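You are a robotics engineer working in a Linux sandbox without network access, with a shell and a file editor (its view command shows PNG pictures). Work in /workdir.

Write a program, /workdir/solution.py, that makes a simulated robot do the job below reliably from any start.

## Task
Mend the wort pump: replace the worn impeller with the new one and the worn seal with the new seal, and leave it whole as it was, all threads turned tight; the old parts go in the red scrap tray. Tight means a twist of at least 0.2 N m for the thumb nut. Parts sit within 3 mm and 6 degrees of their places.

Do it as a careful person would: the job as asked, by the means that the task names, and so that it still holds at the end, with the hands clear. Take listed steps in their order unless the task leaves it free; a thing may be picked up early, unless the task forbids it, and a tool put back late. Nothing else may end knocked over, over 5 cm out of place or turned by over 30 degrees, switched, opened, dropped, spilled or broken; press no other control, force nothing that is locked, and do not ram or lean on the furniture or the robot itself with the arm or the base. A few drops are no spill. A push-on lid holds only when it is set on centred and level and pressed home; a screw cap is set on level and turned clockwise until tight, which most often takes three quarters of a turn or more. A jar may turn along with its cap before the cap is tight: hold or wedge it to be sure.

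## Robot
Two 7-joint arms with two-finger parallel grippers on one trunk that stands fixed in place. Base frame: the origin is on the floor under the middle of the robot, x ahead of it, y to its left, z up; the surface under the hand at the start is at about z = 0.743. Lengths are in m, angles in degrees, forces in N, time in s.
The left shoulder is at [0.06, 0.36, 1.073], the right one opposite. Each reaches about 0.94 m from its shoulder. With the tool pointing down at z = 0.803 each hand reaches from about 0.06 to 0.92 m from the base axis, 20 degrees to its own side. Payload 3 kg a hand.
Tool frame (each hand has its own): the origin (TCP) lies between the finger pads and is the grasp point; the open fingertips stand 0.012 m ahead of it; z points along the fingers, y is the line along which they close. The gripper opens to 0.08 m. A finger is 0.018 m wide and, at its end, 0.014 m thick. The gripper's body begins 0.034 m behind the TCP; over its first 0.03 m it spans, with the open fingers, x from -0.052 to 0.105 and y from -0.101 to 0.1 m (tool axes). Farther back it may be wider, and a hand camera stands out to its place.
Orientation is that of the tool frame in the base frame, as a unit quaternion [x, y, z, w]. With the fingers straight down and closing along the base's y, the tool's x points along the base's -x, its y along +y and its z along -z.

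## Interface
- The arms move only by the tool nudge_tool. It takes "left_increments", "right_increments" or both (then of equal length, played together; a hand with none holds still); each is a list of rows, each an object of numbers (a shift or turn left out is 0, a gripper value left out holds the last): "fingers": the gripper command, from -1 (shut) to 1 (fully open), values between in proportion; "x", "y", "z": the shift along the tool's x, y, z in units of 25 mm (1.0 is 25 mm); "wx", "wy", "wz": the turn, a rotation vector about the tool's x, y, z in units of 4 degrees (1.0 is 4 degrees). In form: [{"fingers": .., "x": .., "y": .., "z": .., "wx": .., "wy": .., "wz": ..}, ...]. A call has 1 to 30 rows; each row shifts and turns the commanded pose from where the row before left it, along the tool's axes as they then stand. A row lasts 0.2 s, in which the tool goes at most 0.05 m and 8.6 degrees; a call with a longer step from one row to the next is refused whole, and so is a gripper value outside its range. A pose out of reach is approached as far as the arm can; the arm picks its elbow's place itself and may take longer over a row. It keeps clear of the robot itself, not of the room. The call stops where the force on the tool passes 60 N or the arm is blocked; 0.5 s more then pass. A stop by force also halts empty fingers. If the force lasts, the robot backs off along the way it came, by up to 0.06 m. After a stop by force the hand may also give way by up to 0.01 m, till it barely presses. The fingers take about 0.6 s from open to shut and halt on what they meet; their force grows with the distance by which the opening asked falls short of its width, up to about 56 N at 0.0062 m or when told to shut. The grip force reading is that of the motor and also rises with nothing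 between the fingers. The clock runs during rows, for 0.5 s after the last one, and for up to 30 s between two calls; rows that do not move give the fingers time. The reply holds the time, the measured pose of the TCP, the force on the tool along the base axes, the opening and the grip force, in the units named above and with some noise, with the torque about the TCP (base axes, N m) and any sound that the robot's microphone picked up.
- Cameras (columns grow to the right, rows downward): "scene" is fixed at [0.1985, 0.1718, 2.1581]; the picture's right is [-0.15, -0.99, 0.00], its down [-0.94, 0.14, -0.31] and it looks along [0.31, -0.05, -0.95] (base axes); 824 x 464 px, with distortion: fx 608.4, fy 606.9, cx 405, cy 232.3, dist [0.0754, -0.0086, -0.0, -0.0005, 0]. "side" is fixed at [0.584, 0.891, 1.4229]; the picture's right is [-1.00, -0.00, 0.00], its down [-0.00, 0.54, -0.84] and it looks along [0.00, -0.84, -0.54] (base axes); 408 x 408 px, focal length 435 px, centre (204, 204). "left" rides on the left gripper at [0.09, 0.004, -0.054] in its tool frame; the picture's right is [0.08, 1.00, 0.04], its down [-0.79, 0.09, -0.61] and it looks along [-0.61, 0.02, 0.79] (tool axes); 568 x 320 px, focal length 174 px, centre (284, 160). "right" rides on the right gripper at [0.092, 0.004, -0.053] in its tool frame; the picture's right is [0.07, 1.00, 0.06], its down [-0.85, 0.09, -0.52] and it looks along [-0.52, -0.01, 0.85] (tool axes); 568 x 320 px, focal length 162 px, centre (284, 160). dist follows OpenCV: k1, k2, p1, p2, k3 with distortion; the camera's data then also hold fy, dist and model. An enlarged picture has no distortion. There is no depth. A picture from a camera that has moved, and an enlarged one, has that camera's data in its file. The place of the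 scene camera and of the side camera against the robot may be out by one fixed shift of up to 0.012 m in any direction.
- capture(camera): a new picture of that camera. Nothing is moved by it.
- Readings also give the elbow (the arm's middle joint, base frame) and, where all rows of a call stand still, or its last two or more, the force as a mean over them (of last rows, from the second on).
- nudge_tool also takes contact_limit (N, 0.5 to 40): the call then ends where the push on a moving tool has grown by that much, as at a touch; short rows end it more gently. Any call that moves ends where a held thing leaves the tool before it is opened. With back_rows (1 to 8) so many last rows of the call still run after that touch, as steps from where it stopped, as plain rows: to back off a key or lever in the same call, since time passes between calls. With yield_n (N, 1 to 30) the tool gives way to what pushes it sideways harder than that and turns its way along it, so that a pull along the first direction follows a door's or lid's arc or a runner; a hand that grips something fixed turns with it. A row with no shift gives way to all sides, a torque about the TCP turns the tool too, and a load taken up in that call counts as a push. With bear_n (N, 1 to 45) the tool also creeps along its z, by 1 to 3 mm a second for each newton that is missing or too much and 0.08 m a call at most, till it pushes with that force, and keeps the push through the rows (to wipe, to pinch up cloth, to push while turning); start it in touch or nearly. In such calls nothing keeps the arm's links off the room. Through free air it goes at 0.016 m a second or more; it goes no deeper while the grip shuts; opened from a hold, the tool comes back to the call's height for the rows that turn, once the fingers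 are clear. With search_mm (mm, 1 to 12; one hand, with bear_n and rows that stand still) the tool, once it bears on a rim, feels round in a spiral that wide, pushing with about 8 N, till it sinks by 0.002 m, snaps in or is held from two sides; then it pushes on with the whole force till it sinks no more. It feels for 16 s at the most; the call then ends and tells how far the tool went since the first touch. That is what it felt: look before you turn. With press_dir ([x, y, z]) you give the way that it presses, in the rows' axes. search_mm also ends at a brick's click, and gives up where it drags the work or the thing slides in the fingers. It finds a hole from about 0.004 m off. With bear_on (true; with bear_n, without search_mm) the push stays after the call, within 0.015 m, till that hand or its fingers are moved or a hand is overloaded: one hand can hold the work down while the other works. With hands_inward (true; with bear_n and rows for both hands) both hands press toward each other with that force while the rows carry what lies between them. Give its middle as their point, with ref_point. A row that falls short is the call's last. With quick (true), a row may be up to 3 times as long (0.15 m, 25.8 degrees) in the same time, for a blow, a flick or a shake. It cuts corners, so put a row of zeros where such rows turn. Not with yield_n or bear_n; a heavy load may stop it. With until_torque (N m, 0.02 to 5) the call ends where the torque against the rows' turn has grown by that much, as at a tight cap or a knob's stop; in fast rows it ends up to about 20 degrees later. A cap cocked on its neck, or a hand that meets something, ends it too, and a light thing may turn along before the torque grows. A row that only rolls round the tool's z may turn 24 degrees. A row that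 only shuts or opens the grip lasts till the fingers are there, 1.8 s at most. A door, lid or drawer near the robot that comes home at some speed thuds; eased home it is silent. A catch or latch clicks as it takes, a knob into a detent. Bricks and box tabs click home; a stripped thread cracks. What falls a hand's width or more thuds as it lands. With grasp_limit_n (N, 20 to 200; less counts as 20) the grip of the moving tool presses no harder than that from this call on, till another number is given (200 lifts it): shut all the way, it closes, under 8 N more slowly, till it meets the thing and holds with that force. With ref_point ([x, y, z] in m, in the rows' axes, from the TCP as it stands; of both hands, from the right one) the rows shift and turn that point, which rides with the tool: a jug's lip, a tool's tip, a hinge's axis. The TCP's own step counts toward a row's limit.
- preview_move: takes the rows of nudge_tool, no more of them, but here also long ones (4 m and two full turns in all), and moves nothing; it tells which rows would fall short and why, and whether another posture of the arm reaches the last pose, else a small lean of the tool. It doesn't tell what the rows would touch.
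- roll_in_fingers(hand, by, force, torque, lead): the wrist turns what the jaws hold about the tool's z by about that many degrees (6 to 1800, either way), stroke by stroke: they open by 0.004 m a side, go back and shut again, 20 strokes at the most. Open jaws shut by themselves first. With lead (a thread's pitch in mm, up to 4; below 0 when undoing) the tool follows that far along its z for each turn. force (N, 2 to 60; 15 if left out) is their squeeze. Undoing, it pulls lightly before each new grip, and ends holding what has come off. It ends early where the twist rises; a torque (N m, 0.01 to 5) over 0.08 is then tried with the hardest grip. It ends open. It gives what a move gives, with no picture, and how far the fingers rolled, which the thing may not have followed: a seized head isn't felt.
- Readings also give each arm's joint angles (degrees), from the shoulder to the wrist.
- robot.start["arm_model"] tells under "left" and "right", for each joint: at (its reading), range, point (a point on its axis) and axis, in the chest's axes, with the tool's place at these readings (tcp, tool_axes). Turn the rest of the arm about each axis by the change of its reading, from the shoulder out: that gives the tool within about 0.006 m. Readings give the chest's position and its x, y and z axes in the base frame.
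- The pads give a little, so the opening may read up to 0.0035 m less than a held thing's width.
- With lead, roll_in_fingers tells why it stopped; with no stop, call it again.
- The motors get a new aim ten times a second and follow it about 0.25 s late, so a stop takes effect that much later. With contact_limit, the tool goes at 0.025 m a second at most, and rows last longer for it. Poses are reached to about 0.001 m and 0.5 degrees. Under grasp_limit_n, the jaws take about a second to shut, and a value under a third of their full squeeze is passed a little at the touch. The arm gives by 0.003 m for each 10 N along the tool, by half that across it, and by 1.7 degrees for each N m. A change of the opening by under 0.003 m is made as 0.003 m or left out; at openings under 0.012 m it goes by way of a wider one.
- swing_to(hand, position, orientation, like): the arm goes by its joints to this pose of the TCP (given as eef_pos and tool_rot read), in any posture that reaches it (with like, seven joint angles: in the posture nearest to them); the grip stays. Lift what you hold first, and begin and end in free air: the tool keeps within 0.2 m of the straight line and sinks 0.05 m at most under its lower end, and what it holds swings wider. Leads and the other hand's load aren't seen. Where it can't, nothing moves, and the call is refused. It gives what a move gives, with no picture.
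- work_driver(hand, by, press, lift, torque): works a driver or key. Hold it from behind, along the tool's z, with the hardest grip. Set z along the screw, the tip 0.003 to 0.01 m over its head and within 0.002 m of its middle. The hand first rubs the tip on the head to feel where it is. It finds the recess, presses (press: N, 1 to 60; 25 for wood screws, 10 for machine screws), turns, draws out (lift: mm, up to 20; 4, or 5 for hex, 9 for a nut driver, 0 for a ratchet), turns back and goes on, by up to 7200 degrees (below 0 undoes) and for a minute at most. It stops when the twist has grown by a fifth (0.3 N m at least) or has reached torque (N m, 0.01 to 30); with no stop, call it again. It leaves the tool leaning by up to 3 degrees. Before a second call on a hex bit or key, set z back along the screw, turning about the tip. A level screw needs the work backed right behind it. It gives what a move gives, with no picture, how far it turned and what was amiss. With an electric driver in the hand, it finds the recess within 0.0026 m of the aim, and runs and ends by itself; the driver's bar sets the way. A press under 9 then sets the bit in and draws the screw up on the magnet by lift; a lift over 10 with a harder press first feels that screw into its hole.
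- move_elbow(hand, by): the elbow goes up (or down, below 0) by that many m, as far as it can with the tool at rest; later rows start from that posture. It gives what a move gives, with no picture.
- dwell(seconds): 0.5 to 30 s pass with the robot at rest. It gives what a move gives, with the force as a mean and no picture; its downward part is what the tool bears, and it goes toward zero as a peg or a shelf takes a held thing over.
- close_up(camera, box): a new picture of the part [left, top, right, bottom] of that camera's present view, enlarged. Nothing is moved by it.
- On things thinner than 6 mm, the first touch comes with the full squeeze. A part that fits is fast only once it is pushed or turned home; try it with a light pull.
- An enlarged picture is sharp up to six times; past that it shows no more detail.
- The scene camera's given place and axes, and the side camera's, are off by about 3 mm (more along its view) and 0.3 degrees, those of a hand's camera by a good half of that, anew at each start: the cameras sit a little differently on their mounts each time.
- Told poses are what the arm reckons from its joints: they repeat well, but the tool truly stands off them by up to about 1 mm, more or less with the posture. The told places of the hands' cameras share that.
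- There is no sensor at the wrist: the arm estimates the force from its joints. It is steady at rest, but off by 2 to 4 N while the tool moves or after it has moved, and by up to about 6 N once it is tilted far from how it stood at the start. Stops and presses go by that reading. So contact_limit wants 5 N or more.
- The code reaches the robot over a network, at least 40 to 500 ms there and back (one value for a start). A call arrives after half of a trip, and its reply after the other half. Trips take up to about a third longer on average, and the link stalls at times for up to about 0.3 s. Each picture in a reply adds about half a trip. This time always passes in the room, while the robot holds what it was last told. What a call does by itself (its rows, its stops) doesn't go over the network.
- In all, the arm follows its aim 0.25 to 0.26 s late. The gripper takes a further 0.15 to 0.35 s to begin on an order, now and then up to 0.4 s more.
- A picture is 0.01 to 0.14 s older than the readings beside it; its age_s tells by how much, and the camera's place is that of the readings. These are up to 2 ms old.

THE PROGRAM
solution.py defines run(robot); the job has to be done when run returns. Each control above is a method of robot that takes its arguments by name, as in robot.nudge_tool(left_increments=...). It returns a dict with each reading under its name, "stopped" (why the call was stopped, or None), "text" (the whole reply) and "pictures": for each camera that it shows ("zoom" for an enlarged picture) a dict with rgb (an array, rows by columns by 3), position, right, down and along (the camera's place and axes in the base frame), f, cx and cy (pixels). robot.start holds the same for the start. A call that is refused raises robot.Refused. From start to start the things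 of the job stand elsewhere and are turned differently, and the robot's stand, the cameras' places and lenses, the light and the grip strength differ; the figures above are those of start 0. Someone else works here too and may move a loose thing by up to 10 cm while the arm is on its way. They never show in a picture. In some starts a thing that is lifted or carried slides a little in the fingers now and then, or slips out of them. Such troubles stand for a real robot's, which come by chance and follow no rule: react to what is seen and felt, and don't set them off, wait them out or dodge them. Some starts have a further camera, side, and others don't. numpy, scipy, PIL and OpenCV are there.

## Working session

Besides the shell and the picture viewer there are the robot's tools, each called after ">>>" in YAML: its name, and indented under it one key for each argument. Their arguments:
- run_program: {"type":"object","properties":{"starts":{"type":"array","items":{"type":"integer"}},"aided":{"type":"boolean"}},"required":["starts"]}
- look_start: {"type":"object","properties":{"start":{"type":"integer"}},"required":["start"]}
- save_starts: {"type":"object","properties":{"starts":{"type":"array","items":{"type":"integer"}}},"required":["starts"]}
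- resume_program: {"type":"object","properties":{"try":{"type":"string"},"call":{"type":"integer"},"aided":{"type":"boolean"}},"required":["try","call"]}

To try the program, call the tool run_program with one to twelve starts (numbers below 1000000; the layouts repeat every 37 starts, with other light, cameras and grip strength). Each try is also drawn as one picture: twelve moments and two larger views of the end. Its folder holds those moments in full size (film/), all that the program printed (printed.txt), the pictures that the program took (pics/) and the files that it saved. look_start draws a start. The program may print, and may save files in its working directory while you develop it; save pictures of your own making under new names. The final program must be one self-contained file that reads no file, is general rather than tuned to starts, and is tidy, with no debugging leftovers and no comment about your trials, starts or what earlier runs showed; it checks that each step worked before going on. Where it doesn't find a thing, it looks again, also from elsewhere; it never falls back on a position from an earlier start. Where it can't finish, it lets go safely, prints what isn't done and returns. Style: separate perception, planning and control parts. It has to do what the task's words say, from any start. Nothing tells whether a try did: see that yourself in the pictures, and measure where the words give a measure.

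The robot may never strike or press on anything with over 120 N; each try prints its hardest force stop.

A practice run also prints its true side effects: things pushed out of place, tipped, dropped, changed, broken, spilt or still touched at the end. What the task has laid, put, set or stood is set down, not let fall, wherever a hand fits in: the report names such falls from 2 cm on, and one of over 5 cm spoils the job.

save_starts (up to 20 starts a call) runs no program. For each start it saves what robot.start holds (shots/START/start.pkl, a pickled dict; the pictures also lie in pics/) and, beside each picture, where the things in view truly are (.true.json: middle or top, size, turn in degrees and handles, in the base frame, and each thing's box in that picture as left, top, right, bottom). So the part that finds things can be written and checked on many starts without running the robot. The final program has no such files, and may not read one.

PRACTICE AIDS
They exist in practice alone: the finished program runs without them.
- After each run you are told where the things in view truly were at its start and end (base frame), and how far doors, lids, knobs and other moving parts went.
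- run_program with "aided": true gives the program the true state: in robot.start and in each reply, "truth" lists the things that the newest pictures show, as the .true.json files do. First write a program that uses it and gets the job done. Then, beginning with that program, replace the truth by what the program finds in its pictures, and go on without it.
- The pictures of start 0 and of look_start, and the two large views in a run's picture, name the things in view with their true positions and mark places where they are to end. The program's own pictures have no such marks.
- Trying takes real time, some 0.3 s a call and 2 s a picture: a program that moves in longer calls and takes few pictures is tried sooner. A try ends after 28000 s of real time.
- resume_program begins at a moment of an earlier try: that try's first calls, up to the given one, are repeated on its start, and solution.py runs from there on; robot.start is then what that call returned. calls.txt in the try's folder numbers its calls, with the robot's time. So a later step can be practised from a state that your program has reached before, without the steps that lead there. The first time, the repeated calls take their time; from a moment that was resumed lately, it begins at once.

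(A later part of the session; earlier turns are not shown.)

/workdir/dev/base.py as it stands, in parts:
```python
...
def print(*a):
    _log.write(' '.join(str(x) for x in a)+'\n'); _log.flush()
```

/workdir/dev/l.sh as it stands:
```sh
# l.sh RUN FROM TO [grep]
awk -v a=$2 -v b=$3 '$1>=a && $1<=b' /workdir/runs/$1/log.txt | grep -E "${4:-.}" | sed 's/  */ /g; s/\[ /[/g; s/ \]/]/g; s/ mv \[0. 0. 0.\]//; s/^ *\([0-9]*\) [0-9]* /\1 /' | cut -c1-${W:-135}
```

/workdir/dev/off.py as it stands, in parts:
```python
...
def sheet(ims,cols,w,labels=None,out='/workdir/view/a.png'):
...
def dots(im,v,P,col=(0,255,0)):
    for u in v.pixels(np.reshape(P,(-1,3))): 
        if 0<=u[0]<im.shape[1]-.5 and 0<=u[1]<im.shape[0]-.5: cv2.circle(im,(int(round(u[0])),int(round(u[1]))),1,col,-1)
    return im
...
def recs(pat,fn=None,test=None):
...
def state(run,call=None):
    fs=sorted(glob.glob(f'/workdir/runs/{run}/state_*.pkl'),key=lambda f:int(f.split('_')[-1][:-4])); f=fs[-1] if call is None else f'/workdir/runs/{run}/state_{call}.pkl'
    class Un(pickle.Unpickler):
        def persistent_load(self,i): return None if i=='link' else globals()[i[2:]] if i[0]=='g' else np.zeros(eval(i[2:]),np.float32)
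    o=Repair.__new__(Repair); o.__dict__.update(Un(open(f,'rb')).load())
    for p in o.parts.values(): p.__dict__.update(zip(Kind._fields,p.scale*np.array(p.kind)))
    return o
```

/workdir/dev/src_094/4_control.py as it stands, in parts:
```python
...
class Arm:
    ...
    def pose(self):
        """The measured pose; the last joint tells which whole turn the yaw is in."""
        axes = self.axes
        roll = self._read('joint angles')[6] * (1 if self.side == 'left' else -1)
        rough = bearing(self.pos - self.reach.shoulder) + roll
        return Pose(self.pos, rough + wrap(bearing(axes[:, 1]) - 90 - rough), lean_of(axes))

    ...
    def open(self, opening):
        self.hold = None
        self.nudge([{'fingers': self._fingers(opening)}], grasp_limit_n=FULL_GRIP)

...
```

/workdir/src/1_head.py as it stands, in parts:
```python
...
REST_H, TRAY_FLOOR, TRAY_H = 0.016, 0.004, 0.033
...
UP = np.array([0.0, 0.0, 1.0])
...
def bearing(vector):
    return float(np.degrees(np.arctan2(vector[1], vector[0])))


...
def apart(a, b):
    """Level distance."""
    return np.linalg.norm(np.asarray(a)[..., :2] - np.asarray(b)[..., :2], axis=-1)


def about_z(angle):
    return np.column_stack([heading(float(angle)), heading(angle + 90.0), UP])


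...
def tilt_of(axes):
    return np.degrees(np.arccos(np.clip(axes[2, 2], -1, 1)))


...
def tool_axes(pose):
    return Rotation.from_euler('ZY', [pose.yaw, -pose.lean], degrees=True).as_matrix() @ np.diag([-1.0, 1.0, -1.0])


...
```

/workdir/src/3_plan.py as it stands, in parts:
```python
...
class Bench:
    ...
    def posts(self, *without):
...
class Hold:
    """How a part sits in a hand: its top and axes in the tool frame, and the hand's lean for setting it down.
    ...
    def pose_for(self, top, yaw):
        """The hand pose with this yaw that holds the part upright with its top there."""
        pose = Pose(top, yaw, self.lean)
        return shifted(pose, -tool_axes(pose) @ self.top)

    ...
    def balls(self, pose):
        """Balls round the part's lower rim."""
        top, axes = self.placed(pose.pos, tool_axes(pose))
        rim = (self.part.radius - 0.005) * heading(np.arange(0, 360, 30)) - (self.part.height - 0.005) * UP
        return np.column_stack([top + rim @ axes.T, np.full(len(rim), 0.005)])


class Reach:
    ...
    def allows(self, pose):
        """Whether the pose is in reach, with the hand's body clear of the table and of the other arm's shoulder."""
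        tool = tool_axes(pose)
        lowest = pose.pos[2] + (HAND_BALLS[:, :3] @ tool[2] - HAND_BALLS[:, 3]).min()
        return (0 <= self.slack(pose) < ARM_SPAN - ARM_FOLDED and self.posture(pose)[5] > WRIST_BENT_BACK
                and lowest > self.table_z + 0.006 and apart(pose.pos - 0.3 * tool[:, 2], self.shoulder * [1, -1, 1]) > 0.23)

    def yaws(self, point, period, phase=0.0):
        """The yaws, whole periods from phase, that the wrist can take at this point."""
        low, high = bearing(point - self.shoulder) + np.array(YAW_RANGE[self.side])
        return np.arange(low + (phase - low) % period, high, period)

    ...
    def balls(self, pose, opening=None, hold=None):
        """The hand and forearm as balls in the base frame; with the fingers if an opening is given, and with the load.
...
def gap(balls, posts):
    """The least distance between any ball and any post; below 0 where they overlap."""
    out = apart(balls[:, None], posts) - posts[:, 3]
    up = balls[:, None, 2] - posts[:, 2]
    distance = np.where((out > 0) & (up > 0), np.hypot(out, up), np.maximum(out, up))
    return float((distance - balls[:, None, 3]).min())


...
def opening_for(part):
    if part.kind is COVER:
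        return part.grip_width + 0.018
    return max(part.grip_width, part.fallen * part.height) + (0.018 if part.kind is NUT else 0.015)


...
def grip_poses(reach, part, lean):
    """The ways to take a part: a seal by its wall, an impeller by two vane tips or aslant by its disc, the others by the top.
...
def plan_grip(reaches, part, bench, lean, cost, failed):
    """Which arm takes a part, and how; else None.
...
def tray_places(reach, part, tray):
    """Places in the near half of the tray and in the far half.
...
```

```bash
cd /workdir && cat > /tmp/t1.py <<'E'
exec(open('dev/off.py').read())
o=state('096_start107',489)
b=o.bench; print(b.tray, b.pump.foot)
for p in b.parts: print(p.name,p.top,p.foot,p.tilt)
arm=o.hands.arms['right']; seal=o.parts['worn seal']
g=plan_grip([arm.reach],seal,b,0,None,[]); print(g.pose)
hold=Hold(seal,g.pose.pos,tool_axes(g.pose))
places=tray_places(arm.reach,seal,b.tray); posts=b.posts(seal)
print(len(b.clutter), b.clutter[apart(b.clutter,b.tray.middle)<0.2])
for pl in places:
    ps=[hold.pose_for(pl+hold.depth*UP,y) for y in arm.reach.yaws(pl,15)]
    print(pl,(pl-b.tray.middle)@about_z(b.tray.yaw),max(gap(arm.reach.balls(p,opening_for(seal),hold),posts) for p in ps), max(gap(hold.balls(p),posts) for p in ps))
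w=o.parts['worn impeller']; print((w.top-b.tray.middle)@about_z(b.tray.yaw),(w.foot-b.tray.middle)@about_z(b.tray.yaw))
E
python3 /tmp/t1.py; W=150 sh dev/l.sh 096_start113 300 380 | head -40;  W=150 sh dev/l.sh 096_start113 425 530 | head -50
```

```text
Tray(middle=array([ 0.7109, -0.2134,  0.7403]), yaw=61.3895263671875, length=0.20303328335285187, width=0.12881119549274445) [0.69   0.0816 0.7363]
nut 1 [0.5001 0.0357 0.7783] [0.5001 0.0357 0.7363] 0.0
nut 2 [ 0.5904 -0.0851  0.7783] [ 0.5904 -0.0851  0.7363] 0.0
nut 3 [ 0.4844 -0.0707  0.7783] [ 0.4844 -0.0707  0.7363] 0.0
cover [0.4256 0.1847 0.804 ] [0.4256 0.1847 0.7363] 0.0
worn impeller [ 0.7214 -0.1705  0.7659] [ 0.6983 -0.2069  0.7565] 77.69221133219904
worn seal [ 0.4397 -0.2047  0.7414] [ 0.4397 -0.2047  0.7363] 0.0
new impeller [0.5884 0.1147 0.7804] [0.5884 0.1147 0.7363] 8.537736462515939e-07
new seal [0.6175 0.2839 0.7494] [0.6175 0.2839 0.7443] 0.0
Pose(pos=array([ 0.4639, -0.2187,  0.7493]), yaw=np.float64(60.0), lean=0)
549 []
[ 0.6895 -0.2526  0.7403] [-0.0447 -0.      0.    ] 0.0006361532073174839 0.0006361532073174839
[ 0.6974 -0.2569  0.7403] [-0.0447 -0.009   0.    ] 0.004028638752408317 0.004582311850194022
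[ 0.6816 -0.2483  0.7403] [-0.0447  0.009   0.    ] -0.0017016899335235173 -0.0017016899335235173
[ 0.7323 -0.1742  0.7403] [0.0447 0.     0.    ] -0.021583792990374863 -0.013547957097107172
[ 0.7402 -0.1785  0.7403] [ 0.0447 -0.009   0.    ] -0.02193613887922641 -0.02193613887922641
[ 0.7244 -0.1699  0.7403] [0.0447 0.009  0.    ] -0.02500541648961462 -0.005417147853793286
[0.0427 0.0113 0.0256] [-0.0003  0.0141  0.0162]
302 gauge l y-47 l0 w41.0 worn impeller [0.439 0.14 0.819] tilt 0/0 ERR [0.1 0.1 -0.7] dy -16.1 mv [0.1 -0.1 -0.2] sup 0.66
309 accept True worn impeller [0.44 0.14 0.759] tilt 0/0 ERR [-0.6 -0. 0.] dy 9.5 mv [-0.4 -0.1 0.] confirm 0.87
315 accept True worn impeller [0.44 0.14 0.759] tilt 0/0 ERR [-0.5 0.3 0.] dy -10.0 mv [0.1 0.3 0.] confirm 0.74
320 gauge r y93 l8 w41.6 worn impeller [0.441 0.14 0.759] tilt 0/0 ERR [0.1 0.4 0.] dy -10.0 sup 0.42
320 grasp True r y93 l8 w41.6 worn impeller [0.441 0.14 0.759] tilt 0/0 ERR [0.1 0.4 0.] dy -10.0 
323 check_tray False r y48 l8 w41.3 worn impeller [0.824 -0.154 0.822] tilt 1/1 ERR [0.6 1. 0.5] dy -15.1 
325 check_tray False r y78 l8 w41.0 worn impeller [0.826 -0.153 0.821] tilt 0/0 ERR [0.3 0.2 -0.8] dy -15.3 
327 check_tray False r y48 l8 w41.0 worn impeller [0.823 -0.154 0.822] tilt 0/0 ERR [0.3 -0.1 0.2] dy -14.8 
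329 check_tray False r y78 l8 w41.0 worn impeller [0.823 -0.154 0.823] tilt 0/0 ERR [0.3 -0. -0.5] dy -15.6 
331 check_tray False r y48 l8 w41.3 worn impeller [0.824 -0.154 0.822] tilt 0/0 ERR [0.5 0.7 0.4] dy -15.0 
333 check_tray False r y78 l8 w41.3 worn impeller [0.823 -0.154 0.823] tilt 0/0 ERR [0.3 0.7 0.7] dy -15.2 
335 check_tray False r y48 l8 w41.3 worn impeller [0.824 -0.155 0.822] tilt 0/0 ERR [0.7 0.3 0.4] dy -15.0 
337 check_tray False r y78 l8 w41.3 worn impeller [0.823 -0.154 0.823] tilt 0/0 ERR [0.4 0.6 -0.3] dy -15.4 
339 check_tray False r y48 l8 w41.3 worn impeller [0.823 -0.155 0.822] tilt 0/0 ERR [0.3 -0.9 -0.1] dy -15.3 
339 TROUBLE the worn impeller did not get into the tray
344 gauge r y48 l8 w40.5 worn impeller [0.439 0.141 0.819] tilt 0/0 ERR [0.1 0.3 0.8] dy -20.3 mv [-0.1 -0.1 0.] sup 0.48
351 accept True worn impeller [0.44 0.139 0.759] tilt 0/0 ERR [-0.2 0.5 0.] dy -8.1 mv [-0.9 0.7 0.] confirm 0.89
351 ===== scrap the worn impeller
353 accept True worn impeller [0.439 0.139 0.759] tilt 0/0 ERR [-0.8 0.1 0.] dy -9.6 mv [-0.6 -0.3 0.] confirm 0.75
358 gauge r y103 l8 w40.5 worn impeller [0.44 0.139 0.759] tilt 0/0 ERR [0.6 0.2 0.] dy -9.6 sup 0.41
358 grasp True r y103 l8 w40.5 worn impeller [0.44 0.139 0.759] tilt 0/0 ERR [0.6 0.2 0.] dy -9.6 
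361 check_tray False r y88 l8 w40.5 worn impeller [0.823 -0.144 0.823] tilt 0/0 ERR [0.1 0.5 1.5] dy -8.5 
362 !SLID worn impeller [2. 0.7 15.4] [2.4 -0. 17.4] tilt 0 0
363 check_tray True r y58 l8 w40.5 worn impeller [0.824 -0.155 0.823] tilt 0/0 ERR [1.1 0.2 2.1] dy -8.7 
365 gauge r y58 l8 w40.5 worn impeller [0.824 -0.155 0.823] tilt 0/0 ERR [1. 0.4 2.] dy -8.7 mv [-0.1 0.2 -0.1] sup 0.46
372 accept True worn impeller [0.823 -0.154 0.763] tilt 0/0 ERR [-1. 0.8 0.] dy 0.7 mv [-1.4 0.2 0.] confirm 0.82
372 ===== scrap the worn seal
434 accept False worn seal [0.426 0.14 0.741] tilt 0/15 ERR [146.5 -427.8 -370.8] search 0.00
435 !MOVED worn seal [0.28 0.568 1.112] -> [0.44 0.443 0.741] -46.0 -153.0 180
435 TEXT heard: thud
445 accept False worn seal [0.426 0.14 0.741] tilt 0/180 ERR [-13.5 -302.8 0.2] search 0.00
453 accept True worn seal [0.441 0.437 0.749] tilt 0/180 ERR [0.7 -5.5 8.2] mv [14.2 297.3 8.] search 1.00
456 accept True worn seal [0.439 0.443 0.741] tilt 0/180 ERR [-0.6 0.3 0.2] mv [-1.3 5.9 -8.] confirm 0.99
460 gauge l y-30 l0 w4.3 worn seal [0.44 0.444 0.741] tilt 0/180 ERR [0.4 -0.2 -0.4] mv [0.9 0.5 -0.6] sup 0.92
460 grasp True l y-30 l0 w4.3 worn seal [0.44 0.444 0.741] tilt 0/180 ERR [0.4 -0.2 -0.4] 
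463 gauge l y-60 l0 w4.3 worn seal [0.425 0.139 0.8] tilt 1/180 ERR [-0.7 -1.1 -1.6] mv [-0.4 -0.3 -0.5] sup 0.94
470 accept True worn seal [0.425 0.141 0.741] tilt 0/180 ERR [-0.2 0.8 0.2] mv [0.1 1.3 0.] confirm 0.97
476 accept True worn seal [0.425 0.14 0.741] tilt 0/180 ERR [-0.1 0.5 0.2] mv [0.1 -0.3 0.] confirm 0.98
480 gauge r y105 l0 w4.3 worn seal [0.423 0.141 0.742] tilt 1/180 ERR [-0.3 -0.1 0.6] mv [-2.2 0.4 0.3] sup 0.86
480 grasp True r y105 l0 w4.3 worn seal [0.423 0.141 0.742] tilt 1/180 ERR [-0.3 -0.1 0.6] 
483 check_tray True r y-15 l0 w4.3 worn seal [0.754 -0.195 0.805] tilt 1/180 ERR [0.3 0.2 -0.5] 
484 gauge r y-15 l0 w4.3 worn seal [0.754 -0.195 0.804] tilt 1/180 ERR [-0.2 -0. -0.6] mv [-0.4 -0.2 -0.1] sup 0.92
491 accept True worn seal [0.755 -0.194 0.745] tilt 0/180 ERR [0.9 0.5 -0.8] mv [0.3 0.1 0.] confirm 1.00
491 ===== fit the new impeller
497 accept True new impeller [0.586 0.45 0.759] tilt 0/0 ERR [-1. 0.9 0.] dy -0.1 mv [-1. 0.7 0.] confirm 0.89
501 gauge l y-44 l0 w41.0 new impeller [0.586 0.45 0.759] tilt 0/0 ERR [-0.3 0.6 0.] dy -0.1 sup 0.65
501 grasp True l y-44 l0 w41.0 new impeller [0.586 0.45 0.759] tilt 0/0 ERR [-0.3 0.6 0.] dy -0.1 
501 TROUBLE the new impeller sits badly in the hand
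504 gauge l y-44 l0 w40.8 new impeller [0.56 0.455 0.819] tilt 0/0 ERR [-0.6 0.3 -0.6] dy -0.1 sup 0.64
511 accept True new impeller [0.559 0.454 0.759] tilt 0/0 ERR [-0.7 0. 0.] dy 0.0 mv [-2. -0.8 0.] confirm 0.88
511 ===== fit the new impeller
513 accept True new impeller [0.559 0.454 0.759] tilt 0/0 ERR [-0.6 0.4 0.] dy 0.0 mv [0.1 0.4 0.] confirm 0.90
517 gauge l y-44 l0 w41.0 new impeller [0.56 0.455 0.759] tilt 0/0 ERR [-0.4 0.6 0.] dy 0.0 sup 0.71
517 grasp True l y-44 l0 w41.0 new impeller [0.56 0.455 0.759] tilt 0/0 ERR [-0.4 0.6 0.] dy 0.0 
520 gauge l y-47 l0 w41.0 new impeller [0.673 0.246 0.935] tilt 0/0 ERR [-0.2 0.8 -0.1] dy -0.2 sup 0.64
523 enter l y-47 l0 w41.0 new impeller [0.673 0.246 0.865] tilt 0/0 ERR [-0.5 0.3 -0.1] dy -0.2 
```

```bash
cd /workdir && cat > /tmp/t2.py <<'E'
exec(open('dev/off.py').read())
ims=[];lab=[]
for r in recs('096_start113',fn=('find_tray_again','find_tray')):
    t=[k for k in r['truth'] if 'tray' in k]
    print(r['id'],r['fn'],r['out'], [ (r['truth'][k][0]['centre'],r['truth'][k][0]['yaw'],r['truth'][k][0]['size']) for k in t])
    if r['call'] in (323,325,361,363):
        v=r['args'][0]; tr=r['out']
        c=np.array([(a*tr.length/2,b*tr.width/2,TRAY_H-TRAY_FLOOR) for a in np.linspace(-1,1,15) for b in (-1,1)]+[(a*tr.length/2,b*tr.width/2,TRAY_H-TRAY_FLOOR) for b in np.linspace(-1,1,11) for a in (-1,1)])@about_z(tr.yaw).T+tr.middle
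        ims.append(dots(v.rgb.copy(),v,c)); lab.append(r['id'])
sheet(ims,2,568,lab)
o=state('096_start113',491); b=o.bench; p=o.parts['new impeller']; arm=o.fitter
print(b.pump.foot,b.pump.outlet,b.pump.scale,p.seat)
for q in b.parts: print(q.name,q.top,q.fitted)
E
python3 /tmp/t2.py; W=150 sh dev/l.sh 096_start113 372 436 | head -40; sed -n 285,302p src/2b_parts.py
```

```text
372 accept True worn impeller [0.823 -0.154 0.763] tilt 0/0 ERR [-1. 0.8 0.] dy 0.7 mv [-1.4 0.2 0.] confirm 0.82
372 ===== scrap the worn seal
383 lift_seal worn seal [0.673 0.246 0.866] tilt 0/0 ERR [-0.5 -0.2 0.1] (stale) 
385 !MOVED worn seal [0.673 0.246 0.866] -> [0.674 0.241 0.871] -84.0 -85.0 22
389 accept True worn seal [0.673 0.241 0.871] tilt 21/22 ERR [-0.5 0.4 0.1] mv [1.2 -5.2 4.9] look_on_pump 0.79
393 shove_seal worn seal [0.673 0.241 0.871] tilt 21/20 ERR [-0.5 12.4 0.1] 
396 accept True worn seal [0.674 0.228 0.87] tilt 19/20 ERR [-0.2 -0.6 -1.5] mv [0.2 -12.9 -1.6] look_on_pump 0.87
402 gauge l y-45 l0 w4.6 worn seal [0.673 0.229 0.871] tilt 17/17 ERR [0.2 0.1 -0.6] mv [-0.6 0.8 1.9] sup 0.88
402 grasp True l y-45 l0 w4.6 worn seal [0.673 0.229 0.871] tilt 17/17 ERR [0.2 0.1 -0.6] 
405 !SLID worn seal [1.9 -25. 13.6] [1.5 -25.1 12.9] tilt 17 9
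406 gauge l y-60 l14 w4.6 worn seal [0.426 0.139 0.806] tilt 9/9 ERR [-0.1 -0.7 -0.7] mv [-0.4 -0.9 0.6] sup 0.95
409 !SLID worn seal [1.5 -25.1 12.9] [0.2 -25.6 10.] tilt 9 3
413 accept False worn seal [0.426 0.14 0.741] tilt 0/2 ERR [6.5 3.2 -61.8] confirm 0.00
421 accept False worn seal [0.426 0.14 0.741] tilt 0/2 ERR [5.5 4.2 -61.8] confirm 0.00
434 accept False worn seal [0.426 0.14 0.741] tilt 0/15 ERR [146.5 -427.8 -370.8] search 0.00
435 !MOVED worn seal [0.28 0.568 1.112] -> [0.44 0.443 0.741] -46.0 -153.0 180
435 TEXT heard: thud


def find_changes(before, view, z, step=0.004):
    """Places at this height where a fixed camera's picture has changed over about a part's width, the most changed first."""
    grid = level_grid(at(WORK_MIDDLE, z), WORK_REACH, step)
    change = cv2.GaussianBlur(np.log((view.rgb + 40) / (before.rgb + 40)), (0, 0), 1.2)
    change = np.linalg.norm((change - np.median(change, axis=(0, 1))) @ ANY_TONE, axis=-1).astype(np.float32)
    share = ndimage.gaussian_filter(1.0 * (sample(change, view.pixels(grid)) * view.shows(grid) > 0.12), 0.01 / step)
    peaks = (share > 0.25) & (share == ndimage.maximum_filter(share, 7))
    return grid[peaks][distinct_best(share[peaks], grid[peaks], 20, 0.025)]


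def red_columns(view, pump, grid):
    """For points on the table: how red the picture is both there and at the height of the tray's rim, and if it shows them."""
    redness, shown = tints(view, pump)[0], view.shows(grid) & view.shows(grid + TRAY_H * UP)
    return shown * np.minimum(*(sample(redness, view.pixels(grid + z * UP)) for z in (0.003, TRAY_H))), shown

Traceback (most recent call last):
  File "/tmp/t2.py", line 5, in <module>
    print(r['id'],r['fn'],r['out'], [ (r['truth'][k][0]['centre'],r['truth'][k][0]['yaw'],r['truth'][k][0]['size']) for k in t])
                                       ~~~~~~~~~~~~~~~~^^^^^^^^^^
KeyError: 'centre'
```

View /workdir/view/a.png

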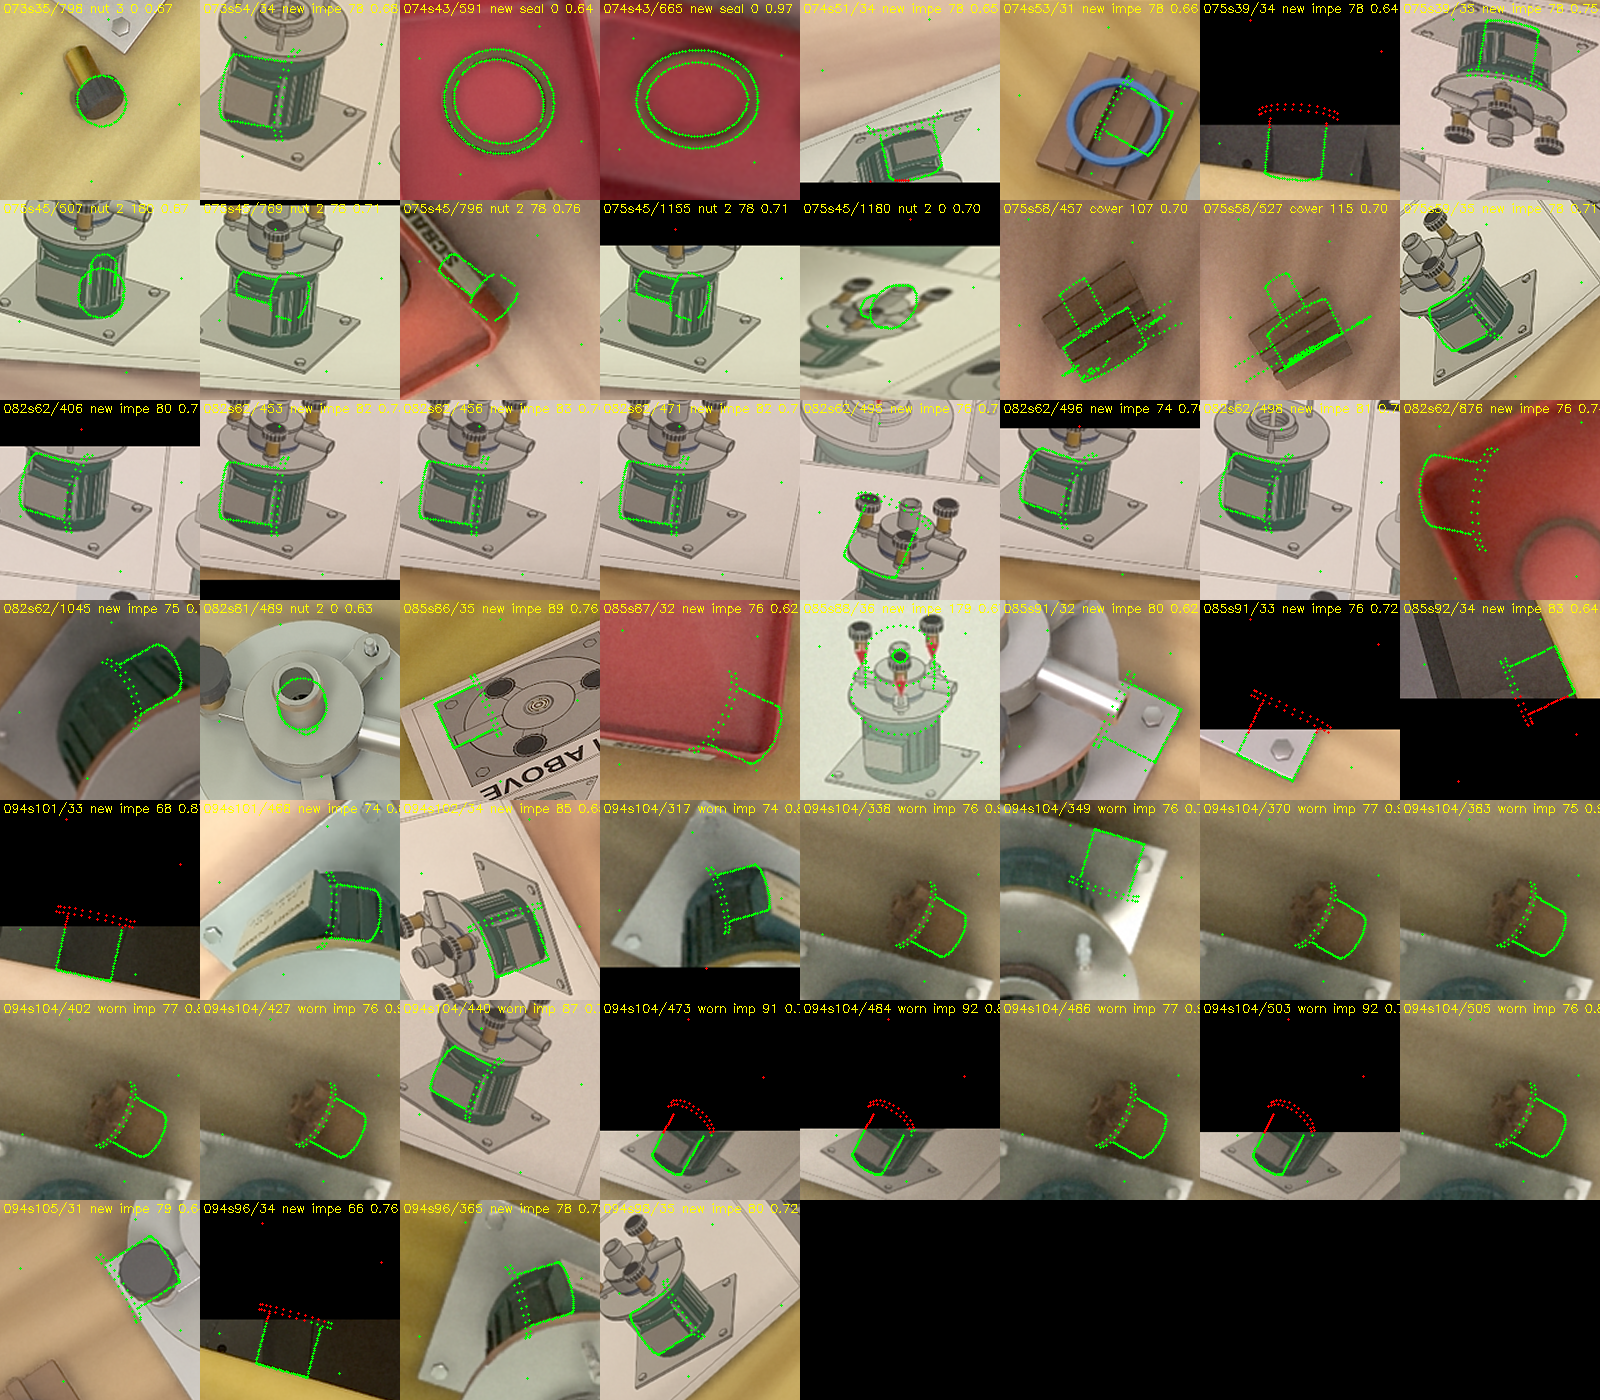

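```bash
cd /workdir && sed -i "s/\[ (r\['truth'\]\[k\]\[0\]\['centre'\],r\['truth'\]\[k\]\[0\]\['yaw'\],r\['truth'\]\[k\]\[0\]\['size'\]) for k in t\]/[(r['truth'][k][0].get('top'),r['truth'][k][0]['yaw']) for k in t]/" /tmp/t2.py && python3 /tmp/t2.py
```

```text
096s113/9 find_tray Tray(middle=array([ 0.7805, -0.1695,  0.7645]), yaw=23.962495803833008, length=0.18398071825504303, width=0.12519219517707825) [([0.787, -0.171, 0.743], -66.0)]
096s113/31 find_tray Tray(middle=array([ 0.7873, -0.1711,  0.7429]), yaw=24.14552879333496, length=0.1861519068479538, width=0.1279086023569107) [([0.787, -0.171, 0.743], -66.0), (None, -66.0)]
096s113/323 find_tray_again Tray(middle=array([ 0.8053, -0.1621,  0.7429]), yaw=np.float64(24.14552879333496), length=0.1861519068479538, width=0.1279086023569107) [([0.787, -0.171, 0.743], -66.0), (None, -66.0)]
096s113/325 find_tray_again Tray(middle=array([ 0.7873, -0.1711,  0.7429]), yaw=np.float64(24.14552879333496), length=0.1861519068479538, width=0.1279086023569107) [([0.787, -0.171, 0.743], -66.0), (None, -66.0)]
096s113/327 find_tray_again Tray(middle=array([ 0.7993, -0.1651,  0.7429]), yaw=np.float64(24.14552879333496), length=0.1861519068479538, width=0.1279086023569107) [([0.787, -0.171, 0.743], -66.0), (None, -66.0)]
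096s113/329 find_tray_again Tray(middle=array([ 0.7873, -0.1711,  0.7429]), yaw=np.float64(24.14552879333496), length=0.1861519068479538, width=0.1279086023569107) [([0.787, -0.171, 0.743], -66.0), (None, -66.0)]
096s113/331 find_tray_again Tray(middle=array([ 0.7993, -0.1651,  0.7429]), yaw=np.float64(24.14552879333496), length=0.1861519068479538, width=0.1279086023569107) [([0.787, -0.171, 0.743], -66.0), (None, -66.0)]
096s113/333 find_tray_again Tray(middle=array([ 0.7873, -0.1711,  0.7429]), yaw=np.float64(24.14552879333496), length=0.1861519068479538, width=0.1279086023569107) [([0.787, -0.171, 0.743], -66.0), (None, -66.0)]
096s113/335 find_tray_again Tray(middle=array([ 0.7993, -0.1651,  0.7429]), yaw=np.float64(24.14552879333496), length=0.1861519068479538, width=0.1279086023569107) [([0.787, -0.171, 0.743], -66.0), (None, -66.0)]
096s113/337 find_tray_again Tray(middle=array([ 0.7873, -0.1711,  0.7429]), yaw=np.float64(24.14552879333496), length=0.1861519068479538, width=0.1279086023569107) [([0.787, -0.171, 0.743], -66.0), (None, -66.0)]
096s113/339 find_tray_again Tray(middle=array([ 0.8053, -0.1621,  0.7429]), yaw=np.float64(24.14552879333496), length=0.1861519068479538, width=0.1279086023569107) [([0.787, -0.171, 0.743], -66.0), (None, -66.0)]
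096s113/361 find_tray_again Tray(middle=array([ 0.7873, -0.1711,  0.7429]), yaw=np.float64(24.14552879333496), length=0.1861519068479538, width=0.1279086023569107) [([0.787, -0.171, 0.743], -66.0), (None, -66.0)]
096s113/363 find_tray_again Tray(middle=array([ 0.7873, -0.1711,  0.7429]), yaw=np.float64(24.14552879333496), length=0.1861519068479538, width=0.1279086023569107) [([0.787, -0.171, 0.743], -66.0), (None, -66.0)]
096s113/483 find_tray_again Tray(middle=array([ 0.7843, -0.1711,  0.7429]), yaw=np.float64(24.14552879333496), length=0.1861519068479538, width=0.1279086023569107) [([0.787, -0.171, 0.743], -66.0), (None, -66.0)]
[0.6725 0.2458 0.7389] -84.32033010808055 0.9300291545189504 Seat(top=array([0.6728, 0.246 , 0.8849]), yaw=42.93405950777524)
nut 1 [0.5449 0.1097 0.7772] False
nut 2 [0.4851 0.245  0.7772] False
nut 3 [0.5148 0.3498 0.7772] False
cover [0.6656 0.0046 0.8007] False
worn impeller [ 0.823  -0.1542  0.7832] False
worn seal [ 0.7549 -0.1945  0.7476] False
new impeller [0.5871 0.4492 0.7792] False
new seal [0.7239 0.42   0.7516] False
```

View /workdir/view/a.png

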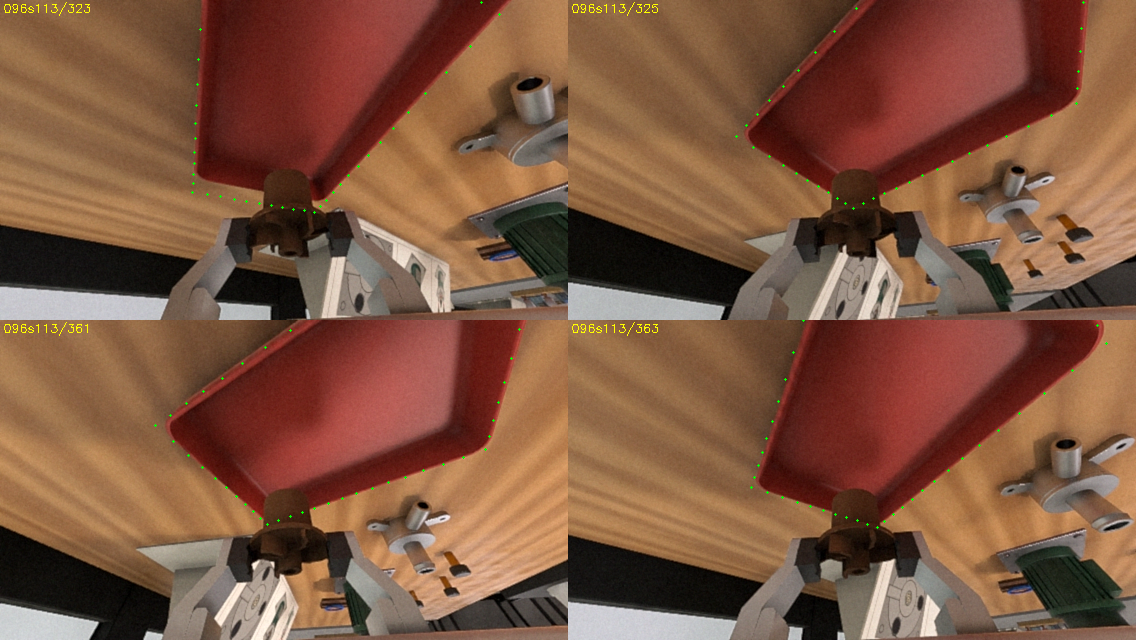

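```bash
cd /workdir && sed -n 1,85p src/2a_view.py; grep -n "def credit" -A22 src/2b_parts.py
cat > /tmp/t3.py <<'E'
exec(open('dev/off.py').read())
o=state('096_start113',491); b=o.bench; p=o.parts['new impeller']; arm=o.hands.arms['left']
for r in recs('096_start113',fn=('find_held','find_resting'),test=lambda r:496<r['call']<503): print(r['call'],r['fn'],[(s.top,bearing(s.axes[:,0]),tilt_of(s.axes),s.support) for s in r['out']][:1])
posts=b.posts(p); top,yaw=p.seat
for g in grip_poses(arm.reach,p,0)[:1]:
    h=Hold(p,g.pos,tool_axes(g)); print(g.yaw,h.turn,h.lean)
    for t in arm.reach.yaws(top,60,yaw-h.turn):
        q=h.pose_for(top,t); print(round(t),arm.reach.allows(q),gap(arm.reach.balls(q,opening_for(p)),posts))
E
python3 /tmp/t3.py
```

```text
# ======================================================================================================
# Perception
# ======================================================================================================

# Weights on log red, green and blue: in these tones the wanted things stand out dark.
GREY, RED, REDDER, NOT_BLUE, NOT_BROWN = np.array([(0.35, 0.45, 0.2), (0.7, 0.3, 0), (1.3, -0.3, 0), (1, 0, -1), (-1.6, 0, 1.8)])
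# Brightness and, stressed, the two colour differences: for edges that may show in any of them.
ANY_TONE = np.array([GREY, [1.5, -1.5, 0], [0.6, 0.6, -1.2]]).T


class View:
    """A picture with its camera's geometry. hand is the TCP, tool axes and opening of the hand that took it."""

    def __init__(self, picture, error=0.0, hand=None):
        self.rgb = np.asarray(picture['rgb'], np.float32)
        self.place = np.asarray(picture['position']) + error
        self.axes = np.array([picture['right'], picture['down'], picture['along']])
        self.focal = np.array([picture['f'], picture.get('fy', picture['f'])])
        self.centre = np.array([picture['cx'], picture['cy']]) - 0.5
        self.dist = np.array(picture.get('dist', np.zeros(5)), float)
        self.hand = hand

    def depth(self, points):
        return (points - self.place) @ self.axes[2]

    def pixel_size(self, point):
        return max(self.depth(point), 0.02) / self.focal[0]

    def pixels(self, points):
        local = (points - self.place) @ self.axes.T
        flat = local[..., :2] / np.maximum(local[..., 2:], 1e-3)
        if self.dist.any():
            k1, k2, p1, p2, k3 = self.dist
            r2 = np.minimum((flat * flat).sum(axis=-1, keepdims=True), 1.5)
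            flat = flat * (1 + k1 * r2 + k2 * r2 ** 2 + k3 * r2 ** 3 + 2 * flat @ [[p2], [p1]]) + r2 * [p2, p1]
        return flat * self.focal + self.centre

    def at_height(self, point, z):
        """Where the line of sight through the point has this height."""
        return self.place + (point - self.place) * (z - self.place[2]) / (point[2] - self.place[2])

    @cached_property
    def tones(self):
        """Log colours: their differences do not depend on the light."""
        return np.log(cv2.GaussianBlur(self.rgb, (0, 0), 0.9) + 12)

    @cached_property
    def slopes(self):
        smooth, level = (cv2.GaussianBlur(self.rgb, (0, 0), blur) for blur in (0.9, 4))
        return [np.gradient(smooth, axis=axis) / (level + 20) for axis in (1, 0)]

    @cached_property
    def clear(self):
        """1 where the picture is not covered by the hand's own fingers or palm."""
        mask = np.ones(self.rgb.shape[:2], np.float32)
        if self.hand:
            pos, axes, opening = self.hand
            blocks = [[(x, y, -0.034) for x in (-0.2, 0.022) for y in (-0.11, 0.11)]]
            for outline in (((0, 0.012), (0.015, 0.012), (0, -0.007), (0.016, -0.007)),
                            ((0.002, -0.007), (0.016, -0.007), (0.012, -0.034), (0.033, -0.034))):
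                blocks += [[(x, sign * (opening / 2 + y), z) for x in (-0.01, 0.01) for y, z in outline]
                           for sign in (-1, 1)]
            for block in blocks:
                corners = self.pixels(pos + np.array(block) @ axes.T)
                cv2.fillConvexPoly(mask, cv2.convexHull(np.round(corners).astype(np.int32)), 0)
        return cv2.erode(mask, np.ones((5, 5), np.uint8), borderValue=0)

    def shows(self, points):
        return sample(self.clear, self.pixels(points)) > 0.5


def sample(image, pixels):
    """The image's values at these pixel coordinates."""
    grid = np.atleast_2d(pixels).astype(np.float32)
    values = cv2.remap(image, grid.reshape(-1, *grid.shape[-2:]), None, cv2.INTER_LINEAR, borderMode=cv2.BORDER_REPLICATE)
    return values.reshape(pixels.shape[:-1] + image.shape[2:])


def level_grid(middle, reach, step):
    """Points on a level square, or with two reaches an oblong, round the middle."""
    x, y = (np.arange(-half, half + step / 2, step) for half in np.broadcast_to(reach, 2))
    return middle + np.stack(np.broadcast_arrays(x[:, None], y, 0.0), axis=-1)


# ---- Edges. Each has a point, a direction along the edge and one toward its lighter side (zero if not known).
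148:def credit(view, part, sighting, pump):
149-    """What a sighting's support is worth in a search.
150-
151-    Nothing if the pump or the picture's edge would cut the part off; less for an impeller's side, which many things resemble.
152-    """
153-    top, axes, support = sighting
154-    ends, flange = np.array([top, top - part.height * axes[:, 2]]), pump.axis(FLANGE_Z)
155-    sight = np.linspace(ends.mean(axis=0), view.at_height(ends.mean(axis=0), flange[2]), 6)
156-    if not view.shows(ends).all() or top[2] < flange[2] - 0.03 and apart(sight, flange).min() < 0.9 * FLANGE_R * pump.scale:
157-        return 0.0
158-    return support - 0.12 * (part.kind is IMPELLER and 45 < tilt_of(axes) < 135)
159-
160-
161-def find_drawn(view, part):
162-    """Sightings of a part that was drawn some way out of its seat and stuck there."""
163-    stances = [(part.seat.top + rise * UP, np.eye(3)) for rise in np.arange(0.008, 0.05, 0.003)]
164-    sightings = find_part(view, part, stances, box_of_shifts((0.002, 0.002, 0), 0.001), (0.001, 0.001, 0.003, 2, 2, 3))
165-    return [sighting for sighting in sightings if sighting.top[2] > part.seat.top[2] + 0.005]
166-
167-
168-def find_ring(view, part, top, floors):
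169-    """Sightings of a seal near this point. If it lies level about as high as one of the floors, it is taken to be on that.
170-
497 find_resting [(array([0.586 , 0.4499, 0.7792]), 45.85821703330778, np.float64(0.0), np.float64(0.88524763036793))]
501 find_held [(array([0.586 , 0.449 , 0.7785]), 46.16097779882567, np.float64(0.3543008669631102), np.float64(0.6475743364217096))]
-164.29583524723645 -150.00000000000003 0.0
-167 True 6.71796784694114e-05
-107 True -0.0008182165763409698
-47 True 0.002023489083076565
13 True 6.71796784694114e-05
73 True -0.0008182165763409837
```

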